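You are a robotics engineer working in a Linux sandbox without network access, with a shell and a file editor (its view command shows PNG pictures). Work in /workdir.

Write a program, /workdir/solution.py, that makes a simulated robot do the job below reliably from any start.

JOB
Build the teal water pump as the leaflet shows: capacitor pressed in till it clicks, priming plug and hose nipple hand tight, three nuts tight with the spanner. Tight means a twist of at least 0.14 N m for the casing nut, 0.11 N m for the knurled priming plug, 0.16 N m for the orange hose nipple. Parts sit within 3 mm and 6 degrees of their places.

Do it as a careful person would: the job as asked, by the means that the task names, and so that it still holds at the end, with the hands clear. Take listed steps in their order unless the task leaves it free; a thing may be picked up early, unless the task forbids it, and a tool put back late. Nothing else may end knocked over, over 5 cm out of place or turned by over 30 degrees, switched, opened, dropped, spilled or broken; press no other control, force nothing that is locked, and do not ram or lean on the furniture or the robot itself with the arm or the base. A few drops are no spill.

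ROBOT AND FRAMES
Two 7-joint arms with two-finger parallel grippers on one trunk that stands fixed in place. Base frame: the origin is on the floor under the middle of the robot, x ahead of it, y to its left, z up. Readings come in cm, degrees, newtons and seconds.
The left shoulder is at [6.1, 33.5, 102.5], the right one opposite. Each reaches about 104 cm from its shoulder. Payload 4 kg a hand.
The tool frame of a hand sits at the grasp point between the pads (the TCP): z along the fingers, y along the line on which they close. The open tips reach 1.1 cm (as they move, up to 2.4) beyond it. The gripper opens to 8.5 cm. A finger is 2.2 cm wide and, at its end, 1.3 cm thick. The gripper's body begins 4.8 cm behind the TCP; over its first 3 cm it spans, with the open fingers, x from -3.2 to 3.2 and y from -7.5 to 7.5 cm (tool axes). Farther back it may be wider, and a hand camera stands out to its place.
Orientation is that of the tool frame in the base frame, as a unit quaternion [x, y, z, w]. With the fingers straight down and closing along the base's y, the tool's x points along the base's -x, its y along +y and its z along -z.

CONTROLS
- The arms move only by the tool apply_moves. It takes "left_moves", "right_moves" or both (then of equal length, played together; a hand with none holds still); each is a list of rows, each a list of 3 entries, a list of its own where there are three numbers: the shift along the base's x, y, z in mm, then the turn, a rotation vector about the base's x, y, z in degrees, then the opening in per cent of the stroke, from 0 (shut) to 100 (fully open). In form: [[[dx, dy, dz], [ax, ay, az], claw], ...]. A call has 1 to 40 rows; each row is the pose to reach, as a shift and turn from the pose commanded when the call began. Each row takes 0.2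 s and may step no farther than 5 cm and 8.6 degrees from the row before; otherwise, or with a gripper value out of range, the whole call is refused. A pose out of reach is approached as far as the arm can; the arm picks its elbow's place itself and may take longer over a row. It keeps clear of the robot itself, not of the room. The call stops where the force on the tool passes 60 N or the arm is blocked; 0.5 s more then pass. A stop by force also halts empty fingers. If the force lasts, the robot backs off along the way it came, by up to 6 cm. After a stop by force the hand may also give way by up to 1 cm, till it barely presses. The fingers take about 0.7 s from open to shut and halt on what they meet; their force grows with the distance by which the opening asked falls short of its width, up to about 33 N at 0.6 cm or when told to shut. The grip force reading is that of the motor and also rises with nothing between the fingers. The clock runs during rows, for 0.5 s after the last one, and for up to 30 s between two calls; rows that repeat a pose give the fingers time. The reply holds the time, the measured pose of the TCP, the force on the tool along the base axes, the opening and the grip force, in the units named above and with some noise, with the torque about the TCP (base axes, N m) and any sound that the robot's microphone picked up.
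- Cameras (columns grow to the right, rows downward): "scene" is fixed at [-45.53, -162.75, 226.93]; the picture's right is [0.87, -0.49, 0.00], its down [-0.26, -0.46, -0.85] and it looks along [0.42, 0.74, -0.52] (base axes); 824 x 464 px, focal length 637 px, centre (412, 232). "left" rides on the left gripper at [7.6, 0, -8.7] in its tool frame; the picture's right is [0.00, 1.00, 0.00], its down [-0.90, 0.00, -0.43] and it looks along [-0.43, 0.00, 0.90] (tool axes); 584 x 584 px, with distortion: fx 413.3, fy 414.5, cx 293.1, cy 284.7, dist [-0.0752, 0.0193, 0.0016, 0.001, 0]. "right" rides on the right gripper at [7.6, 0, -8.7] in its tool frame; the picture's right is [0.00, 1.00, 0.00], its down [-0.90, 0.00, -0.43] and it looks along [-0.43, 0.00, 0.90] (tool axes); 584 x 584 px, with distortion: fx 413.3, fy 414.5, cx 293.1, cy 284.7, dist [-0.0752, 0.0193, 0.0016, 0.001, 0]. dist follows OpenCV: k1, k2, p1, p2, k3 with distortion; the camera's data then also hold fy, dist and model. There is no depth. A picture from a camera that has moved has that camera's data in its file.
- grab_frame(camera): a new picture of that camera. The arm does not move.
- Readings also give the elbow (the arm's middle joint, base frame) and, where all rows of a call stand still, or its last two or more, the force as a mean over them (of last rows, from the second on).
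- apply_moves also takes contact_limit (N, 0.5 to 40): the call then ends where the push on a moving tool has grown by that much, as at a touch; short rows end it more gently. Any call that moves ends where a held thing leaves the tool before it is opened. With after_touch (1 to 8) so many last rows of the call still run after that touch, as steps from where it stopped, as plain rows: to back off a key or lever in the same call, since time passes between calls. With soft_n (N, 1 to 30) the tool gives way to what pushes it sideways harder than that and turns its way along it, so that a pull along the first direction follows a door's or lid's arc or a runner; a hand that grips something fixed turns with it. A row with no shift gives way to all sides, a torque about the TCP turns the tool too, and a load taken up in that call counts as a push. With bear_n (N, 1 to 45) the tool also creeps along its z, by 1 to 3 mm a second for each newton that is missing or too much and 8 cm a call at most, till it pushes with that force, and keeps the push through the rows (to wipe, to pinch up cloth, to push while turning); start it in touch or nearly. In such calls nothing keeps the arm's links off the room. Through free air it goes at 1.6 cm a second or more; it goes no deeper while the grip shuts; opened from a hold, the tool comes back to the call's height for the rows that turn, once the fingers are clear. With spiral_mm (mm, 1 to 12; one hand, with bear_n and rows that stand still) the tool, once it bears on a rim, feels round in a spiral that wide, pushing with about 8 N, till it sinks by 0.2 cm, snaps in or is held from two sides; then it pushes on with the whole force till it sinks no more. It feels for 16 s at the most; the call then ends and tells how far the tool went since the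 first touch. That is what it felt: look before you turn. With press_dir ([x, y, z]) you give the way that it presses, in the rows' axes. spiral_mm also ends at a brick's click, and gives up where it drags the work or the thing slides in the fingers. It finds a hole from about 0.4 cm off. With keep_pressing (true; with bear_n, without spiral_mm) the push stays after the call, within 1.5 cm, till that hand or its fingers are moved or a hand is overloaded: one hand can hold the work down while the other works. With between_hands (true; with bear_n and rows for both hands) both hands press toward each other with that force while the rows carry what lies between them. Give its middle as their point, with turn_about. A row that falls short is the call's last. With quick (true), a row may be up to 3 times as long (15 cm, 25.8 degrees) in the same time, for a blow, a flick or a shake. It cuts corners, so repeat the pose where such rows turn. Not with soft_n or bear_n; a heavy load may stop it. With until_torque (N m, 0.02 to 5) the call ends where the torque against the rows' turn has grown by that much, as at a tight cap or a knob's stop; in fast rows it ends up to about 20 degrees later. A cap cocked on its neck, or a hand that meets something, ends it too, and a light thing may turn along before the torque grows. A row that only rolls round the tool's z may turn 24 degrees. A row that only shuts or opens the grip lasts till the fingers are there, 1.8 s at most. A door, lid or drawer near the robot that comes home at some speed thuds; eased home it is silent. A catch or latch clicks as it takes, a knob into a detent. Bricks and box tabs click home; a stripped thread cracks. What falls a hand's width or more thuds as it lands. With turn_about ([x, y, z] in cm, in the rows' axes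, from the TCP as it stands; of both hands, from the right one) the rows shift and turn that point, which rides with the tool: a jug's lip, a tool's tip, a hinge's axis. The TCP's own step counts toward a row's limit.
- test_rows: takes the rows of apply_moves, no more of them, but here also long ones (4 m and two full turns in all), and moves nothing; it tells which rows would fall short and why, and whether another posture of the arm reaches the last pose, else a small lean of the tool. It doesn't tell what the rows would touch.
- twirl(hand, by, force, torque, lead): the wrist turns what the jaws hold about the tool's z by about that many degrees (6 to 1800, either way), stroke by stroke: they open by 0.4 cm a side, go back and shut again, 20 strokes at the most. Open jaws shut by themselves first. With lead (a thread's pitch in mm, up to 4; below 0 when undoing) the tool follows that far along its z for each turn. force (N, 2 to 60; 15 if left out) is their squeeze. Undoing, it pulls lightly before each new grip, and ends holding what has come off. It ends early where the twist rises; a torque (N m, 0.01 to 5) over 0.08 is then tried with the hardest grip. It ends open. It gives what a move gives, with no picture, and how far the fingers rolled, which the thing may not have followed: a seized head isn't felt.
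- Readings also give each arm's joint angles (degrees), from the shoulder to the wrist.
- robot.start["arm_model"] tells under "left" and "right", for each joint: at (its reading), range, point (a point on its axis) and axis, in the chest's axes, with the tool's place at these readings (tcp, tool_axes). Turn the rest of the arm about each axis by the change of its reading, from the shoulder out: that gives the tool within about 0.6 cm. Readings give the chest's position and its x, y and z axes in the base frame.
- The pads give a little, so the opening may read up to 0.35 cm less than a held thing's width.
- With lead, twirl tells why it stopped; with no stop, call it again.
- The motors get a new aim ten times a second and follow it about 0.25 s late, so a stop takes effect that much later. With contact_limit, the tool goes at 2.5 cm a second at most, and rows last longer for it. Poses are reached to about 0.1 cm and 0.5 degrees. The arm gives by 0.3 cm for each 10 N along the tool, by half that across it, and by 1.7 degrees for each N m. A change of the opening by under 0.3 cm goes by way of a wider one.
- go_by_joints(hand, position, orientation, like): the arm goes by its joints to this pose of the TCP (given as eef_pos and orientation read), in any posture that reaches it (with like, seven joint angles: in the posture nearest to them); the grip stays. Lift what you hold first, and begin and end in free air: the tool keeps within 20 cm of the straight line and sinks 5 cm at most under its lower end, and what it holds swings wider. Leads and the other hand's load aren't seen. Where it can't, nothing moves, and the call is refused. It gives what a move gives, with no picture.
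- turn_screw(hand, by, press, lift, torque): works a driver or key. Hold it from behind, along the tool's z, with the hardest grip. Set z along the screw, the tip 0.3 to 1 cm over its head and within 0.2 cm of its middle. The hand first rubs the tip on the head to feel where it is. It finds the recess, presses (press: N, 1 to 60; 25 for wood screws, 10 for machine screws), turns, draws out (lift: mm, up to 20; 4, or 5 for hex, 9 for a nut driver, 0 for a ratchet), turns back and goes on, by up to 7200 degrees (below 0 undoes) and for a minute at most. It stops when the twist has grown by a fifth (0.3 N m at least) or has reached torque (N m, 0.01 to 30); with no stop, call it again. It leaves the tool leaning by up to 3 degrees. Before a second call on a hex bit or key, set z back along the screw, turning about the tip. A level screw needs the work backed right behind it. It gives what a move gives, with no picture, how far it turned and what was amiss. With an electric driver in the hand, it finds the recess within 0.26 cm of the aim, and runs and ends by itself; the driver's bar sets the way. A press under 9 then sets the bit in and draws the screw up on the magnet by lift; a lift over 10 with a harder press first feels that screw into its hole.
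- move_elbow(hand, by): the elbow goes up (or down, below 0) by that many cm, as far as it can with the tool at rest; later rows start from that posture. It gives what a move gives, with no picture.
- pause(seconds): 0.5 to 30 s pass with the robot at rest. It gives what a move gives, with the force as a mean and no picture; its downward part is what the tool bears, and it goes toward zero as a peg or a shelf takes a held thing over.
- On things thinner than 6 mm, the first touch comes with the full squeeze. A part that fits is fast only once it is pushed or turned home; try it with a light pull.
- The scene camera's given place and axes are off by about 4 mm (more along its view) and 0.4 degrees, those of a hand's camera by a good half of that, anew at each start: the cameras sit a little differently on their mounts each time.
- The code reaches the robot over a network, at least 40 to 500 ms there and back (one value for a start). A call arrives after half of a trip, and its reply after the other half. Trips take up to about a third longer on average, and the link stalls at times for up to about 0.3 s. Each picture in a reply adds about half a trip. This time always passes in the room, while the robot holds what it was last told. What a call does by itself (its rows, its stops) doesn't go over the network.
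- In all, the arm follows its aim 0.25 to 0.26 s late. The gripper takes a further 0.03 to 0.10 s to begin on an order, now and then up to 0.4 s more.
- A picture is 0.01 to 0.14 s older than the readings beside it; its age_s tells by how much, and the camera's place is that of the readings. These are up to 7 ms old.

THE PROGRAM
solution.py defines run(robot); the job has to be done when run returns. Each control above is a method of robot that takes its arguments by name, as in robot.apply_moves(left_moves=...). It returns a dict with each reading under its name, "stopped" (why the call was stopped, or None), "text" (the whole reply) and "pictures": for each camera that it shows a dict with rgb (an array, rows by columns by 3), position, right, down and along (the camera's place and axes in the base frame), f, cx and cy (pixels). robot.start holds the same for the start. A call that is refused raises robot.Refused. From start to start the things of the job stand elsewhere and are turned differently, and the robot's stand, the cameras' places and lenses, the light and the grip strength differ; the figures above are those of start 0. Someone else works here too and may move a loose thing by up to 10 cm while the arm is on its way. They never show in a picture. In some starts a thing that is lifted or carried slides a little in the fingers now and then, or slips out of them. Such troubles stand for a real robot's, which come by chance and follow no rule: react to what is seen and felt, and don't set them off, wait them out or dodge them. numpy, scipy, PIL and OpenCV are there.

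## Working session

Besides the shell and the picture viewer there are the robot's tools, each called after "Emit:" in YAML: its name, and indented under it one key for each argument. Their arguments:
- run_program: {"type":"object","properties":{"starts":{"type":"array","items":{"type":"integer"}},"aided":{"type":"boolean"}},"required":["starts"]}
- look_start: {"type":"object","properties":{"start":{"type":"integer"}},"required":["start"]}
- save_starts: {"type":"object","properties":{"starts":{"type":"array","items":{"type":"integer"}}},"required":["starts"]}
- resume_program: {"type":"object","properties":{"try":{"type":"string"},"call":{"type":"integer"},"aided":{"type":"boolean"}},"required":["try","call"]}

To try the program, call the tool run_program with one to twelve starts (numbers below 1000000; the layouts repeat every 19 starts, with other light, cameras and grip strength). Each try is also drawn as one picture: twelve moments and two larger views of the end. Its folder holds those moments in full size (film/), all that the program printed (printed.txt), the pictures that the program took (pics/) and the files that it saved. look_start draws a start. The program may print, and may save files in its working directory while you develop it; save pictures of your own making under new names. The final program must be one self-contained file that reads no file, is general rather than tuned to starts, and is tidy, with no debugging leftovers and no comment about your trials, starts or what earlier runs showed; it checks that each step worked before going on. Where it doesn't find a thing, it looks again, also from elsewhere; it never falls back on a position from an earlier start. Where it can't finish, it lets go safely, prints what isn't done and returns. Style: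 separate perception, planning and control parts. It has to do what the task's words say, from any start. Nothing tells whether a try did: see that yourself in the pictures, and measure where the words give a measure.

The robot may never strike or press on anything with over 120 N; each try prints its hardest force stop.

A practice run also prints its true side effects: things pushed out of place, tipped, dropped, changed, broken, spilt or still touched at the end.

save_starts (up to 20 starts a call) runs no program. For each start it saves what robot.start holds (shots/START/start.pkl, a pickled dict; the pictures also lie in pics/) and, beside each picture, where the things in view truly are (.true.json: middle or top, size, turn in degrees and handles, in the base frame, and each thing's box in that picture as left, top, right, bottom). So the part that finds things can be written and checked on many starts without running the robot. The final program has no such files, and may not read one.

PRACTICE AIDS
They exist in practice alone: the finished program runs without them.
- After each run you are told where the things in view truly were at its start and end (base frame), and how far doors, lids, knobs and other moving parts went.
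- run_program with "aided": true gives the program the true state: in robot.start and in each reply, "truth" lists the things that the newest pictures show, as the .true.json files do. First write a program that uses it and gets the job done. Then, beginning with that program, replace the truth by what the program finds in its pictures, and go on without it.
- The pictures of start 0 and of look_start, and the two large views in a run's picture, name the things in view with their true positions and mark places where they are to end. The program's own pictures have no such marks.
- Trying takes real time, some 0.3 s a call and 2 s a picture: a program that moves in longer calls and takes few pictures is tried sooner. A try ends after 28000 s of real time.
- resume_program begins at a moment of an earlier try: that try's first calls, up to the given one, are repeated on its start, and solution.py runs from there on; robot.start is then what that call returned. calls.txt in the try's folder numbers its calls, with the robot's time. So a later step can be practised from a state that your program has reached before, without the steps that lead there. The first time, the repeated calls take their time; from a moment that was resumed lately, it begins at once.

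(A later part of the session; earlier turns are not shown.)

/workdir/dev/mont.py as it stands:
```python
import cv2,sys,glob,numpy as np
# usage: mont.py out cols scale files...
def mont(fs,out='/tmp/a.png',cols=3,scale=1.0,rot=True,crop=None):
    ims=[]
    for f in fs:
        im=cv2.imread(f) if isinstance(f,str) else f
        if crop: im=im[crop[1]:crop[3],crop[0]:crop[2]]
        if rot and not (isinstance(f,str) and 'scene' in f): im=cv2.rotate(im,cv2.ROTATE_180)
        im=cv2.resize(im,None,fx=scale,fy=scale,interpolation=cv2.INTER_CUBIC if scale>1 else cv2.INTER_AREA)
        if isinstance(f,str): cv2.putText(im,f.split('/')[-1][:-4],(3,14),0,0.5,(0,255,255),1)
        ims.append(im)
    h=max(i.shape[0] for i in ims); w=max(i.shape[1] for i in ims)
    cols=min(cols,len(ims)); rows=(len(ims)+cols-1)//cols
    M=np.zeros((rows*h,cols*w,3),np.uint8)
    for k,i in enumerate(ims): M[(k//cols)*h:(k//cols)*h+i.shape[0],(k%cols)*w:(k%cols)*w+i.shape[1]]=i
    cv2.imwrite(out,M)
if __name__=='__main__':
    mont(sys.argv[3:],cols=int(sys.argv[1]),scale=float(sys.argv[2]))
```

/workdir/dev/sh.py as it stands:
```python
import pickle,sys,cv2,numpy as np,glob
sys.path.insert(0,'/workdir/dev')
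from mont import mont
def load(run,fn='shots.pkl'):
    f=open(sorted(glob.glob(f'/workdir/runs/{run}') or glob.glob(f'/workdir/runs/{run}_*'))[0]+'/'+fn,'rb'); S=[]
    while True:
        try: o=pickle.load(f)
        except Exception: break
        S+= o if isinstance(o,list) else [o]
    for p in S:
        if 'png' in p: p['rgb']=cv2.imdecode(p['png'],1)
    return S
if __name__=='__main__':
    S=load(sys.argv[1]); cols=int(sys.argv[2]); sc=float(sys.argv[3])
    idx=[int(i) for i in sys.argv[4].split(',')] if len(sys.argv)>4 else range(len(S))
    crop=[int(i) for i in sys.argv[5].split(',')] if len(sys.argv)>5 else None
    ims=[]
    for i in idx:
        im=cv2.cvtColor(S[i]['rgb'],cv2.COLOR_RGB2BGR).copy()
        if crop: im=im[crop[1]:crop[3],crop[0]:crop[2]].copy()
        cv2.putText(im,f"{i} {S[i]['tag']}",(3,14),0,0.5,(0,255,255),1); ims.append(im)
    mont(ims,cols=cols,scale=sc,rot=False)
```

```bash
cd /workdir; cat runs/031_start6/printed.txt | head -20;  n=$(grep -n "slipped" runs/031_start6/log.txt | head -1 | cut -d: -f1); sed -n "$((n-3)),$((n+75))p" runs/031_start6/log.txt | grep -v "^#[0-9]* go_by" | cut -c1-210
```

```text
fitting the end shield: it slipped out of the fingers
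fitting the end shield: it was not where it had been
fitting the end shield: it was not where it had been
fitting the end shield: it was not where it had been
fitting the end shield: it was not where it had been
fitting the end shield: it was not where it had been
fitting the end shield: the hand met something on its way
fitting the end shield: the fingers did not find it
fitting the end shield: it was not where it had been
fitting the end shield: it was not where it had been
fitting the end shield: it was not where it had been
fitting the end shield: it was not where it had been
fitting the end shield: the hand met something on its way
fitting the end shield: the fingers did not find it
Traceback (most recent call last):
  File "solution.py", line 2427, in run
    try: (DEV.get('body') or _run)(spy)
         ~~~~~~~~~~~~~~~~~~~~~~~~~^^^^^
  File "solution.py", line 2563, in body
    else: experiment(robot,*EXP[k],2400)
#148 apply [5] [-0.5,-0.5,148.8] r0.2 c0  t299.3 -> [70.71,44.65,96.38] y-0.2 l0.0 F[0.0,-1.0,-2.4] T[-0.02,-0.01,0.04] w4.21 g33.5 e37 
PRINT fitting the end shield: it slipped out of the fingers
#151 apply [2] [0.0,0.0,0.0] r0.0 c100  t305.6 -> [70.66,30.43,96.37] y0.7 l25.7 F[0.0,0.6,-0.1]M[-0.06,-0.03,0.1] T[0.02,0.01,-0.01] w8.52 g0.0 e30 
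#153 picture 27 T shield [64.3,36.9,75.7] y155.0 t163; impeller [56.8,31.3,75.7] y-92.0 t0; board [57.3,43.9,75.0] y-89.0 t0
    overview refine (73.79,30.48,74.08) y1.1 l0.0 d[-0.   -0.02  0.  ] dy0.1 s0.30
    seen_in refine (73.63,30.55,83.93) y1.8 l1.1 d[-0.16  0.07 -0.95] dy0.6 s0.33
#154 apply [2] [0.0,0.0,0.0] r0.0 c100  t308.5 -> [70.66,30.43,96.37] y0.7 l25.7 F[-0.8,-0.2,0.6]M[0.21,0.1,0.21] T[-0.01,-0.03,0.03] w8.52 g0.0 e30 
#156 apply [18] [0.0,0.0,-85.4] r0.0 c100 {'contact_limit': 12} t314.7 -> [61.1,30.97,86.08] y0.2 l25.7 F[0.9,-0.3,0.4] T[0.01,0.01,-0.01] w8.52 g0.0 e31 
#158 picture 28 
#159 apply [3] [-0.2,-0.3,85.4] r0.4 c100  t317.3 -> [61.1,30.84,94.63] y0.2 l25.7 F[0.3,0.1,-0.9] T[-0.01,0.0,0.0] w8.52 g0.1 e31 
#161 apply [18] [0.0,0.0,-85.4] r0.0 c100 {'contact_limit': 12} t323.4 -> [59.85,38.27,86.0] y0.2 l25.5 F[0.6,0.8,-0.1] T[-0.02,-0.02,0.0] w8.52 g0.0 e36 
#163 picture 29 
#164 apply [3] [0.0,-0.4,85.4] r0.3 c100  t326.1 -> [59.83,38.22,94.59] y0.2 l25.5 F[0.3,0.5,-0.6] T[0.02,0.0,0.0] w8.52 g0.0 e34 
#166 apply [18] [0.0,0.0,-85.4] r0.0 c100 {'contact_limit': 12} t332.9 -> [59.11,23.83,85.98] y0.2 l25.5 F[0.3,0.1,0.4] T[-0.02,-0.02,0.0] w8.52 g0.0 e26 
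#168 picture 30 
    search study end shield at [65.3 30.9 74.1] -> (63.74,36.01,75.06) y-55.6 l12.3 axis b10 mid [64.01 36.05 76.33] s0.28
#169 apply [3] [0.1,-0.3,85.4] r0.3 c100  t339.9 -> [59.07,23.87,94.6] y0.2 l25.7 F[0.5,0.2,-1.2] T[0.02,-0.02,0.0] w8.52 g0.1 e28 
#172 picture 31 
#175 picture 32 
#178 picture 33 
#181 picture 34 
    leads detect end shield (64.08,35.98,74.08) y-54.7 l0.0 s0.22 | (55.92,-3.39,74.08) y41.2 l0.0 s0.12
    leads novelties [[63.2, 36.8], [62.3, 35.8], [60.8, 36.7], [62.3, 35.2], [67.6, 26.8], [68.3, 26.5], [73.1, -1.3]]
#183 apply [18] [0.0,0.0,-85.4] r0.0 c100 {'contact_limit': 12} t367.2 -> [59.29,37.29,86.04] y-0.1 l25.3 F[-0.2,-0.1,-0.1] T[-0.02,0.02,0.01] w8.52 g0.0 e35 
#185 picture 35 
#186 apply [3] [0.4,-0.2,85.4] r0.2 c100  t369.9 -> [59.33,37.25,94.71] y-0.2 l25.4 F[-0.3,0.1,-0.7] T[0.01,-0.01,0.01] w8.52 g0.1 e33 
#188 apply [18] [0.0,0.0,-85.4] r0.0 c100 {'contact_limit': 12} t376.3 -> [61.54,44.39,86.06] y-0.2 l25.3 F[0.2,-0.4,0.4] T[-0.04,0.0,-0.02] w8.52 g0.0 e35 
#190 picture 36 
#191 apply [3] [-0.1,0.1,85.4] r0.3 c100  t378.9 -> [61.62,44.44,94.71] y-0.3 l25.4 F[-0.4,0.6,-0.2] T[-0.03,-0.01,-0.02] w8.52 g0.1 e32 
#193 apply [18] [0.0,0.0,-85.4] r0.0 c100 {'contact_limit': 12} t386.0 -> [54.1,31.96,86.01] y0.3 l25.2 F[-0.4,-0.6,0.0] T[-0.04,0.0,0.0] w8.52 g0.0 e32 
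#195 picture 37 
    search study end shield at [63.2 36.8 74.1] -> (63.43,36.13,75.06) y-59.9 l5.7 axis b32 mid [63.53 36.2  76.35] s0.26
#196 apply [3] [-0.2,-0.0,85.4] r0.3 c100  t393.8 -> [54.19,32.04,94.58] y0.3 l25.3 F[-0.6,0.4,0.1] T[0.03,0.0,0.02] w8.52 g0.1 e32 
#198 apply [12] [0.0,0.0,-55.4] r0.0 c100 {'contact_limit': 12} t398.5 -> [63.66,26.29,89.06] y0.3 l25.2 F[-0.3,0.5,-0.1] T[0.01,-0.02,-0.03] w8.52 g0.1 e28 
#200 picture 38 
#201 apply [2] [0.6,0.4,55.4] r0.3 c100  t400.8 -> [63.68,26.29,94.65] y0.3 l25.3 F[-0.1,0.4,-0.4] T[-0.01,0.0,0.0] w8.52 g0.2 e29 
#203 apply [18] [0.0,0.0,-85.4] r0.0 c100 {'contact_limit': 12} t406.5 -> [58.49,31.65,86.06] y0.3 l25.2 F[0.8,-0.3,0.3] T[-0.01,-0.03,0.01] w8.52 g0.1 e32 
#205 picture 39 
#206 apply [3] [0.3,0.5,85.4] r0.3 c100  t409.1 -> [58.57,31.71,94.62] y0.2 l25.3 F[0.2,0.3,0.0] T[0.0,-0.01,-0.01] w8.52 g0.0 e31 
#208 apply [18] [0.0,0.0,-85.4] r0.0 c100 {'contact_limit': 12} t415.3 -> [65.97,19.19,86.06] y-0.3 l25.3 F[0.2,1.2,0.4] T[0.0,-0.02,-0.01] w8.52 g0.0 e23 
#210 picture 40 
    search study end shield at [67.6 26.8 74.1] -> (63.66,33.32,76.18) y-25.1 l0.0 axis b0 mid [63.66 33.32 77.48] s0.10
#211 apply [3] [0.1,-0.0,85.4] r0.2 c100  t421.6 -> [65.94,19.21,94.57] y-0.3 l25.3 F[-0.2,0.4,-0.6] T[0.01,-0.03,0.03] w8.52 g0.0 e25 
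#213 apply [18] [0.0,0.0,-85.4] r0.0 c100 {'contact_limit': 12} t428.1 -> [70.02,-2.29,86.04] y0.0 l25.5 F[0.5,0.5,0.1] T[-0.01,0.02,-0.02] w8.52 g0.1 e12 
#215 picture 41 T plug [75.5,-19.2,74.6] y-90.0 t90; plug [75.5,-23.2,74.6] y-90.0 t90
#216 apply [3] [0.3,0.1,85.4] r0.0 c100  t430.7 -> [70.04,-2.14,94.61] y0.0 l25.4 F[0.3,0.3,-1.1] T[-0.01,-0.01,-0.01] w8.52 g0.1 e13 
#218 apply [18] [0.0,0.0,-85.4] r0.0 c100 {'contact_limit': 12} t436.6 -> [62.73,-3.77,86.02] y0.0 l25.5 F[0.3,0.6,0.0] T[-0.05,-0.02,-0.02] w8.52 g0.0 e11 
#220 picture 42 
#221 apply [3] [-0.2,0.2,85.4] r0.0 c100  t439.3 -> [62.66,-3.74,94.53] y0.0 l25.5 F[0.2,-0.9,-0.2] T[0.02,-0.01,-0.01] w8.52 g0.1 e13 
#223 apply [10] [0.0,0.0,-45.4] r0.0 c100 {'contact_limit': 12} t444.7 -> [77.19,-4.14,90.06] y-0.0 l25.4 F[0.4,0.5,1.0] T[0.01,-0.01,-0.04] w8.52 g0.2 e12 
#225 picture 43 
    search study end shield at [73.1 -1.3 74.1] -> (75.03,-8.75,73.59) y10.9 l9.3 axis b87 mid [75.04 -8.54 74.87] s0.07
#226 apply [2] [0.1,-0.1,45.4] r0.2 c100  t452.6 -> [77.27,-4.01,94.54] y0.1 l25.3 F[-0.4,0.9,0.3] T[0.02,-0.01,0.0] w8.52 g0.0 e13 
#229 picture 44 
#232 picture 45 
#235 picture 46 
    leads detect end shield (65.40,35.67,79.07) y-54.5 l0.0 s0.26
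```

```bash
cd /workdir; sed -n 255,462p dev/src/30_percept.py; sed -n 95,203p dev/src/20_parts.py
```

```text
def detect(views, part, foot, area, taken=(), count=6, rise=0.0):
    """Upright poses of a part in an area with their scores, the best first.

    taken: (pose, radius) of places that belong to other things.
    rise: how far the height of its foot is in doubt.
    """
    found = []
    spots = [spot for spot in circle_peaks(views, part, foot, area, 8 * count)
             if all(gap(frame(spot), pose) > radius for pose, radius in taken)
             and colour_share(views, part, frame(spot)) > 0.3]
    for spot in spots[:count]:
        near = showing(views, spot + UP * part.circles[0][1], 4)
        if not near:
            continue
        pose = frame(spot)
        if part.period:
            pose = best_yaw(near, part.outline, pose, part.period)
        spin = min(10.0, 12.0 / part.radius) if part.period else 0.0
        pose, score = refine(near, part.outline, pose, (0.2, 0.2, rise, 0, 0, spin))
        if all(gap(pose, other) > part.radius for other, _ in found):
            found.append((pose, score * min(1.0, 0.4 + colour_share(near, part, pose))))
    return sorted(found, key=lambda item: -item[1])


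def around(pose, reach):
    return pose[0, 3] - reach, pose[0, 3] + reach, pose[1, 3] - reach, pose[1, 3] + reach


def in_hand(view, part, held):
    """The pose of a held part in the tool's frame, and its score; it may have slid between the pads."""
    expected, axes = view.tool @ held, view.tool[:3, :3]
    if part is ROTOR:
        view = view.masked(place(expected, ring(0.9, part.height).points), clear=True)
    spread = (0.15, 0.15, 0.12, 1, 1.5, 4.0 if part.period else 0.0)
    outline = part.outline + part.skirt
    pose, score = refine([view], outline, expected, spread, 0.01, axes)
    pads = place(view.tool, [0, 0, tip_reach(view.width) - 0.8])
    slides = np.array(list(itertools.product(np.arange(-0.3, 0.31, 0.1), np.arange(-0.6, 3.01, 0.1))))
    pitches = np.arange(-16, 17, 2.0)
    options = np.repeat([[turned(expected, pitch, pads, axes[:, 1]) for pitch in pitches]], len(slides), 0)
    options[..., :3, 3] += (slides @ np.array([axes[:, 0], -UP]))[:, None]
    options, doubts = options.reshape(-1, 4, 4), np.tile(0.006 * np.abs(pitches), len(slides))
    for index in np.argsort(doubts - agreement([view], outline, options, 0.05))[:3]:
        slid, better = refine([view], outline, options[index], spread, 0.01, axes)
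        if better - doubts[index] > score + 0.1:
            pose, score = slid, better - doubts[index] - 0.1
    return inverse(view.tool) @ pose, score


def without(view, bodies):
    """The view without what some things cover."""
    for points in bodies:
        view = view.masked(points, False)
    return view


def past(view, part, held):
    """The view without what a held part covers."""
    return view if part is GASKET else without(view, [place(view.tool @ held, part.body)])


def with_flat_found(view, pose):
    """The impeller's pose turned so that its model's flat lies where its bore is filled in."""
    patch = np.array([[x, y, 1.45] for x in (-0.2, 0, 0.2) for y in (-0.54, -0.6)])
    options = [turned(pose, a, pose[:3, 3]) for a in range(0, 360, 60)]
    light = [sample(view.rgb, view.project(place(option, patch)))[:, :2].mean() for option in options]
    edge = agreement([view], path([(-0.4, -0.48, 1.42), (0.4, -0.48, 1.42)], 0.08), options, 0.03)
    return options[int(np.argmax(light / np.max(light) + edge))]


def shaft_flat(views, rotor):
    """The direction of the flat on the shaft's end."""
    fits = [refine(views, SHAFT_END, turned(rotor, a, rotor[:3, 3]), (0.15, 0.15, 0, 0, 0, 25))
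            for a in range(0, 360, 40)]
    return yaw_of(max(fits, key=lambda fit: fit[1])[0])


def sight_ring(view, spanner, stud):
    """The spanner's pose, the end of the stud that shows through its ring, and the turn of the nut."""
    spanner = refine([view], SPANNER_RING, spanner, (0.15, 0.15, 0.1, 0, 0, 0), 0.01)[0]
    end, score = refine([view], STUD_END, frame(stud), (0.3, 0.3, 0, 0, 0, 0))
    if score > 0.45:
        stud = end[:3, 3]
    yaws = np.arange(0, 60, 2.0)
    nuts = [upright(stud - UP * (STUD_TOP - NUT_FOOT), yaw) for yaw in yaws]
    wave = np.mean(agreement([view], hexagon(1.3, 0.3), nuts, 0.02) * np.exp(6j * np.radians(yaws)))
    if score > 0.45 or abs(wave) > 0.03:
        return spanner, stud, float(np.angle(wave, deg=True) / 6)
    return None


# ------------------------------------------------------------------ things that have gone astray

MAP_STEP = 0.15
MAP_XS, MAP_YS = np.arange(46.0, 91.0, MAP_STEP), np.arange(-10.0, 62.0, MAP_STEP)
MAP_LEVEL = 1.2             # over the bench
LEANING = 25.0              # a part that leans more than this has fallen over


def is_mat(image):
    return np.hypot((image[..., 0] / image[..., 1] - 0.9) / 0.06, (image[..., 2] / image[..., 1] - 0.98) / 0.1) < 1


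def is_wood(image):
    return np.hypot(image[..., 0] / image[..., 1] - 1.28, image[..., 2] / image[..., 1] - 0.7) < 0.13


def bench_map(view, bench):
    """The bench as a view shows it, with the colour cast and the exposure taken out, and its mask."""
    image, clear = view.plan(MAP_XS, MAP_YS, bench + MAP_LEVEL)
    image = (cv2.GaussianBlur(image, (0, 0), 0.7) + 4) / view.white
    return (image / np.median(image[is_mat(image) & (clear > 0.9)])).astype(np.float32), clear > 0.9


def novelties(maps, earlier, part, bench, trail):
    """Points where something of a part's size has turned up on the bench, the plainest near its trail first."""
    def likelihood(item):
        return item[0] / (1 + (np.linalg.norm(trail - item[1][:2], axis=1).min(initial=40.0) / 10) ** 2)

    found, near = [], np.ones((3, 3))
    size = min(part.radius, 2.5) / MAP_STEP
    for (now, clear), (was, _) in zip(maps, earlier):
        change = np.maximum(now - cv2.dilate(was, near), cv2.erode(was, near) - now).max(2)
        plain = is_mat(now) | is_wood(now) | (part.colour != "teal") & (now[..., 1] > 1.3 * now[..., 0])
        density = cv2.GaussianBlur(np.clip(4 * change - 0.3, 0, 1) * (clear & ~plain), (0, 0), 0.7 * size)
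        peaks = np.argwhere((density == maximum_filter(density, int(3 * size))) & (density > 0.1))
        found += [(density[i, j], np.array([MAP_XS[i], MAP_YS[j], bench])) for i, j in peaks]
    return [point for _, point in sorted(found, key=likelihood, reverse=True)]


def tumbled(views, part, point):
    """The likeliest poses of a part that has fallen over near a point; the first view is from above."""
    def polish(pose):
        return refine(views, part.solid, pose, (0.15, 0.15, 0.15, 0.7 * angle, 0.7 * angle, 0), 0.002, pose[:3, :3])

    middle, reach = point + UP * max(part.solid.cylinders)[0], 1.2 + 0.25 * max(part.height, part.radius)
    steps = np.arange(-reach, reach, min(0.3, part.radius / 5))
    middles = middle + np.array(list(itertools.product(steps, steps, [0.0])))
    angle = np.clip(60 / part.height, 4, 15)
    found = []
    for yaw, lean in [(0, 180), *itertools.product(np.arange(0, 360, angle), (65, 90, 115))]:
        rotation = turn(UP, yaw) @ turn([1, 0, 0], lean)
        poses = np.tile(frame(rotation=rotation), (len(middles), 1, 1))
        poses[:, :3, 3] = middles - rotation[:, 2] * part.height / 2
        scores = agreement(views[:1], part.solid, poses, min(0.12, part.radius / 12))
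        found.append((scores.max(), poses[scores.argmax()]))
    sight = (views[0].eye - middle) / (views[0].eye - middle)[2]
    nudges = np.arange(-0.6, 0.61, 0.12)
    likely = [pose for _, pose in found[:1] + sorted(found[1:], key=lambda item: -item[0])[:10]]
    flat = [pose for _, pose in sorted(found, key=lambda item: -item[0]) if abs(pose[2, 2]) < 0.1][:3]
    fits = [refine(views, part.solid, pose, (0.3, 0.3, 0, 0, 0, angle)) for pose in flat]
    for pose in likely:
        centre = place(pose, UP * part.height / 2)
        for _ in range(2):
            options = [shifted(turned(pose, dip, centre, pose[:3, 0]), sight * rise)
                       for dip in np.arange(-12, 13, 3) for rise in np.arange(-2.6, 3.2, 0.2)]
            options = [p for p in options if place(p, part.solid.edges.points)[:, 2].min() > point[2] - 0.4] or [pose]
            pose = options[agreement(views, part.solid, options, 0.07).argmax()]
            options = [pose @ frame(shift) for shift in itertools.product(nudges, nudges, nudges[3:-3:2])]
            pose = options[agreement(views, part.solid, options, 0.05).argmax()]
            centre = place(pose, UP * part.height / 2)
        fits.append(polish(pose))
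    return fits + [polish(pose) for pose, _ in sorted(fits, key=lambda fit: -fit[1])[:3]]


def red_marks(views, pose):
    """How well the capacitor's red leads and letters show where a pose has them."""
    total = 0.0
    for view, (marks, toll) in itertools.product(views, ((CAPACITOR_LEADS, 0.04), (CAPACITOR_LETTERS, 0.0))):
        points = Solid(marks, CAPACITOR.solid.cylinders).seen_from(place(inverse(pose), view.eye))[0]
        if len(points):
            r, g, b = (sample(view.rgb, view.project(place(pose, points))) / view.white).T
            total += np.sum(((r > 1.25 * g) & (b > 0.85 * g)) - toll)
    return total


def study(views, part, point, taken):
    """The pose of a part that has come to rest near a point, whichever way up, and its score."""
    def merit(fit):
        edges = sum(len(part.solid.seen_from(place(inverse(fit[0]), view.eye))[0]) for view in views)
        return agreement(views, part.solid, fit[0])[0] * edges ** 0.25 * (0.3 + colour_share(views, part, fit[0]))

    if part is PLUG:
        views = [view.tinted() for view in views]
    area = around(frame(point), 1.5 + part.extent)
    standing = [fit for rise in (0, 1, 2) for fit in detect(views, part, point[2] + rise, area, taken, 2, 0.6)]
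    fits = []
    for pose, _ in sorted(standing, key=lambda fit: -fit[1])[:2]:
        straight, tipped = (refine(views, part.outline, pose, (0.3, 0.3, 0.4, lean, lean, 4 * bool(part.period)), 0.002)
                            for lean in (0, 10))
        fits.append(tipped if tipped[1] > straight[1] + 0.04 * bool(part.solid) else straight)
    if part.solid:
        fits = [(pose, score) for pose, score in fits if pose[2, 3] > point[2] - 0.3]
        fits += [(pose, score) for pose, score in tumbled(views, part, point)
                 if lean_of(pose) > LEANING
                 and all(gap(pose @ frame(UP * part.height / 2), other) > radius for other, radius in taken)]
    if not fits:
        return None, 0.0
    pose, score = max(fits, key=merit if part.solid else lambda fit: fit[1])
    score *= min(1.0, 0.5 + colour_share(views, part, pose))
    if part is CAPACITOR:
        pose = max(pose, part.upended(pose), key=lambda option: red_marks(views, option))
    elif part.solid and part.solid.reversible and lean_of(pose) > 90:
        pose = part.upended(pose)
    if np.radians(lean_of(pose)) * part.extent < 0.13:
        pose = upright(pose[:3, 3], yaw_of(pose))
    return pose, score
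    return ring(0.467, z, centre) + ring(0.98, z, centre, (-80, 80))


def flatted(radius, flat, z):
    """A circle with a flat that faces -y."""
    half = np.degrees(np.arccos(flat / radius))
    return (ring(radius, z, arc=(half - 90, 270 - half))
            + path([polar(radius, -90 - half, z), polar(radius, half - 90, z)], 0.08))


def vanes():
    """The hollow sides of the impeller's six vanes."""
    curve = path([polar(r, 6.3 + 57 * np.log(r / 2), 0.98) for r in np.linspace(1.3, 2.75, 4)])
    return sum((curve.moved(upright((0, 0, 0), a)) for a in range(0, 360, 60)), Outline())


@dataclass(eq=False)
class Part:
    name: str
    outline: Outline
    circles: tuple          # (radius, z) of the edges round its axis that give it away
    radius: float
    height: float
    rest: float             # how high its foot stands over the bench when laid out
    period: float = 0.0     # the turn after which it looks the same; 0 for a round part
    colour: str = "grey"
    spots: tuple = ()       # (radius, z) of the faces that show that colour
    skirt: Outline = field(default_factory=Outline)     # edges that show only while it is held
    sure: float = 0.43      # the score of its outline that proves a find
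    solid: Solid = None     # its shape, if it can tumble

    @property
    def extent(self):
        return float(np.linalg.norm(self.outline.points[:, :2], axis=1).max())

    @property
    def body(self):
        """Points whose hull holds the part."""
        return np.vstack([self.outline.points, self.outline.points * [1, 1, 0]])

    def upended(self, pose):
        return pose @ frame(UP * self.height, turn([1, 0, 0], 180))


def crowned(part, height, below=Outline()):
    """The pump as it looks from above with a part uppermost."""
    return Part("pump", STUDS + below + part.outline.moved(frame(UP * height)),
                tuple((r, z + height) for r, z in part.circles), HOUSING.radius, STUD_TOP, 0.0, 120,
                part.colour, tuple((r, z + height) for r, z in part.spots))


STUDS = threefold(ring(0.3, STUD_TOP, (STUD_CIRCLE, 0, 0)) + rod(0.4, 13.6, 14.7, (STUD_CIRCLE, 0, 0)))
CUP_RIM = ring(1.55, 6.5, CUP) + ring(1.83, 6.57, CUP)
HOUSING_RIM = (ring(4.34, 11.08) + ring(4.67, 11.12)
               + threefold(ring(0.92, 11.13, (STUD_CIRCLE, 0, 0), (-120, 120))))
FINS = ring(5.7, 0.0) + ring(5.7, 9.5)
OUTLET = ring(1.2, 4.2, polar(6.6, -60.0))
CAPACITOR_LEADS = ring(0.2, 5.85) + ring(0.45, 5.85) + ring(0.7, 5.85)
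CAPACITOR_LETTERS = ring(1.5, 4.4) + ring(1.5, 4.7) + ring(1.5, 5.0)
SHIELD_RIM = threefold(ear(1.59) + ring(4.7, 1.6, arc=(18, 102))) + ring(3.5, 2.05)
STUD_END = ring(0.3, 0.0)
SHAFT_END = flatted(0.555, 0.42, 13.4)
NUT_EDGES = sum((path([polar(0.75, a, 0.05), polar(0.75, a, 0.6)], 0.1) for a in range(0, 360, 60)),
                hexagon(1.3, 0.0) + hexagon(1.3, 0.64) + ring(0.4, 0.0) + ring(0.4, 0.64))
SPANNER_RING = ring(1.02, 0.8) + ring(0.73, 0.8)
SPANNER_SHANK = sum((path([(1.4, s * 0.66, 0.55), (4.0, s * 0.55, 0.55), (10.5, s * 0.62, 0.55),
                           (13.4, s * 0.82, 0.55)], 0.4) for s in (-1, 1)), Outline())

HOUSING = Part("housing", HOUSING_RIM + ring(2.24, 9.6) + CUP_RIM + STUDS,
               ((4.34, 11.08), (4.67, 11.12), (2.24, 9.6)), 5.6, STUD_TOP, 0.0, 360)
CAPACITOR = Part("capacitor", ring(1.48, 5.7) + rod(1.5, 2.8, 5.5), ((1.48, 5.7),), 1.5, 5.8, 1.8,
                 0, "white", ((1.2, 5.7),), ring(1.5, 0.05, arc=(-50, 50)) + ring(1.5, 0.05, arc=(-45, 45)),
                 solid=lathed((1.5, 0.03, 5.75)))
ROTOR = Part("rotor", ring(1.37, 6.85) + ring(2.08, 6.8) + ring(0.77, 8.2) + ring(0.58, 8.2) + ring(0.555, 13.4)
             + rod(0.6, 8.4, 11.3) + rod(2.2, 2.0, 6.4), ((1.37, 6.85), (2.08, 6.8), (0.555, 13.4)),
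             2.2, 13.4, 1.6, 0, "grey", ((1.7, 6.85),), sure=0.35,
             solid=lathed((0.58, 0.1, 1.78), (2.22, 1.78, 6.65), (0.8, 6.65, 8.17), (0.58, 8.17, 13.4)))
BEARING = Part("bearing", ring(0.6, 0.93) + ring(0.86, 0.93) + ring(1.36, 0.9) + ring(1.57, 0.9),
               ((0.6, 0.93), (0.86, 0.93), (1.36, 0.9), (1.57, 0.9)), 1.6, 1.0, 1.0, 0,
               "grey", ((1.1, 0.9),), solid=lathed((1.58, 0.05, 0.95), bore=0.6, reversible=True))
SHIELD = Part("end shield", ring(0.72, 2.63) + ring(2.04, 2.6) + ring(3.12, 2.06) + SHIELD_RIM,
              ((0.72, 2.63), (2.04, 2.6), (3.12, 2.06), (4.7, 1.6)), 4.7, 2.6, 0.0, 120,
              "grey", ((1.4, 2.6), (4.1, 1.6)))
GASKET = Part("gasket", ring(3.66, 0.2) + ring(4.49, 0.2), ((3.66, 0.2), (4.49, 0.2)), 4.5, 0.2,
              2.0, 0, "red", ((4.07, 0.2),))
SEAL = Part("shaft seal", ring(0.615, 1.39) + ring(1.2, 1.4), ((0.615, 1.39), (1.2, 1.4)), 1.2, 1.4,
            1.0, 0, "black", ((0.9, 1.4),), solid=lathed((1.2, 0, 1.4), bore=0.615, reversible=True))
IMPELLER = Part("impeller", ring(0.7, 1.5) + ring(1.06, 1.45) + ring(2.88, 0.18) + vanes(),
                ((0.7, 1.5), (1.06, 1.45), (2.88, 0.18)), 2.9, 1.5, 1.0, 60, "brass", ((2.0, 0.4),),
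                solid=lathed((2.88, 0, 0.18), (1.06, 0.18, 1.5), bore=0.62))
CASING = Part("casing", ring(1.04, 6.12) + ring(1.76, 6.1) + ring(3.7, 4.38) + ring(4.1, 3.81)
              + threefold(ear(1.0)) + ring(0.525, 4.95, PLUG_PORT) + ring(0.92, 4.93, PLUG_PORT),
              ((1.04, 6.12), (1.76, 6.1), (4.1, 3.81)), 4.6, 6.2, 0.0, 360, "teal", ((2.8, 4.4),))
NUT = Part("nut", ring(0.4, 0.64) + hexagon(1.3, 0.58), ((0.4, 0.64), (0.68, 0.58)), 0.75, 0.65, 1.2,
           60, "grey", ((0.53, 0.64),), solid=Solid(NUT_EDGES, ((0.66, 0.0, 0.64),), reversible=True))
PLUG = Part("priming plug", ring(1.0, 2.18) + rod(1.1, 1.0, 2.0), ((1.04, 2.18),), 1.1, 2.2, 1.0, 0,
            "brass", ((0.3, 2.2), (0.7, 2.2), (0.85, 0.95), (0.2, 0.2)), solid=lathed((0.44, 0, 0.8), (1.06, 0.8, 2.16)))
NIPPLE = Part("hose nipple", ring(0.575, 4.71) + ring(0.82, 4.71) + ring(1.6, 2.28),
              ((0.575, 4.71), (0.82, 4.71), (1.6, 2.28)), 1.65, 4.7, 0.9, 0, "red", ((1.3, 2.3),),
              solid=lathed((0.98, 0.04, 0.9), (1.63, 0.9, 2.3), (0.87, 2.3, 4.7), bore=0.575))
SPANNER = Part("spanner", SPANNER_RING + SPANNER_SHANK
               + ring(1.46, 0.6, (15.05, -0.1, 0), (80, 150)) + ring(1.46, 0.6, (15.05, -0.1, 0), (215, 300)),
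               ((1.02, 0.8), (0.73, 0.8)), 1.05, 0.9, 1.3, 360, "grey", ((0.88, 0.8),))

SHIELDED = crowned(SHIELD, 10.8)
GASKETED = crowned(GASKET, 12.4, SHIELD_RIM.moved(frame(UP * 10.8)))
CLOSED = crowned(CASING, 12.58)
```

```bash
cd /workdir; python3 dev/sh.py 031_start6 3 0.75 28,29,35; cat dev/studies.py
```

```text
# offline re-run of logged study calls whose part was really near the point
exec(open('/workdir/dev/pt.py').read())
import re
PN={p.name:p for p in (CAPACITOR,ROTOR,PLUG,NIPPLE,NUT,IMPELLER,BEARING,SEAL,SHIELD,GASKET,SPANNER,CASING)}
def studies(runs,names=None):
    for run in runs:
        S=load(run); pics=[]; done=set()
        for l in open(f'/workdir/runs/{run}/log.txt'):
            m=re.match(r'#\d+ picture (\d+)',l)
            if m: pics.append(int(m[1]))
            m=re.search(r'study (.*?) at \[(.*?)\] -> .*?(s[\d.]+)?$',l.strip())
            if not m or (names and m[1] not in names): continue
            part=PN[m[1]]; pt=np.array(m[2].split(),float)
            tr=[t for i in pics[-3:] for t in S[i]['truth'] or [] if NAMES.get(t['name']) is part]
            if not tr: continue
            t=min(tr,key=lambda t:np.linalg.norm(np.array(t['centre'])[:2]-pt[:2]))
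            if np.linalg.norm(np.array(t['centre'])[:2]-pt[:2])>1.2+0.25*max(part.height,part.radius)+(part is ROTOR): continue
            key=(part.name,tuple(np.round(t['centre'])),tuple(np.round(pt/2)))
            if key in done: continue
            done.add(key); yield run,pics[-3],part,pt,t,[mkview(S[i]) for i in pics[-3:]],m[3]
if __name__=='__main__':
    for run,i,part,pt,t,vs,old in studies(sys.argv[2:],sys.argv[1].split(',') if sys.argv[1]!='all' else None):
        t0=time.time(); p,s=study(vs,part,pt,[])
        if p is None: print(run,i,part.name,'NONE'); continue
        mid=place(p,UP*part.height/2); print(run[4:],i,part.name,t['centre'],'t',t.get('tilt'),'-> err',np.round(mid-t['centre'],1),'lean %.0f s%.2f'%(lean_of(p),s),'was',old,'%.0fs'%(time.time()-t0),flush=True)
```

View /tmp/a.png

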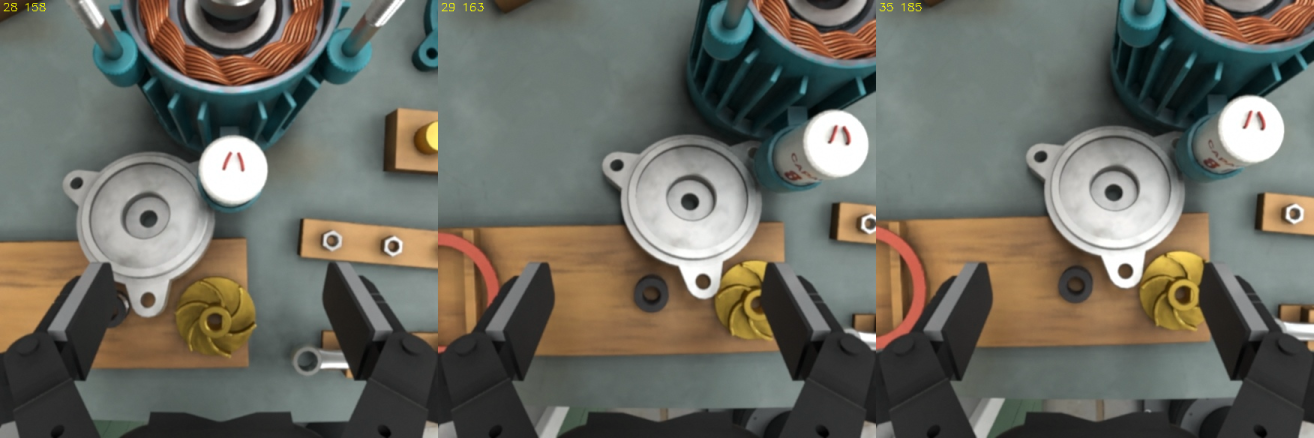

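```bash
cd /workdir; ls; wc -l dev/src/*; cat dev/build.sh; nproc; free -g
```

```text
__pycache__
dev
pics
runs
shots
solution.py
start0
   128 dev/src/10_head.py
   203 dev/src/20_parts.py
   462 dev/src/30_percept.py
   469 dev/src/40_plan.py
   167 dev/src/50_arm.py
   876 dev/src/60_job.py
  2305 total
#!/bin/bash
# build.sh final | build.sh [extra.py]
cd /workdir
if [ "$1" = final ]; then cat dev/src/*.py > solution.py; else cat dev/src/*.py dev/hooks.py $1 > solution.py; fi
python3 -m py_compile solution.py
2
               total        used        free      shared  buff/cache   available
Mem:               3           0           3           0           0           3
Swap:              0           0           0
```

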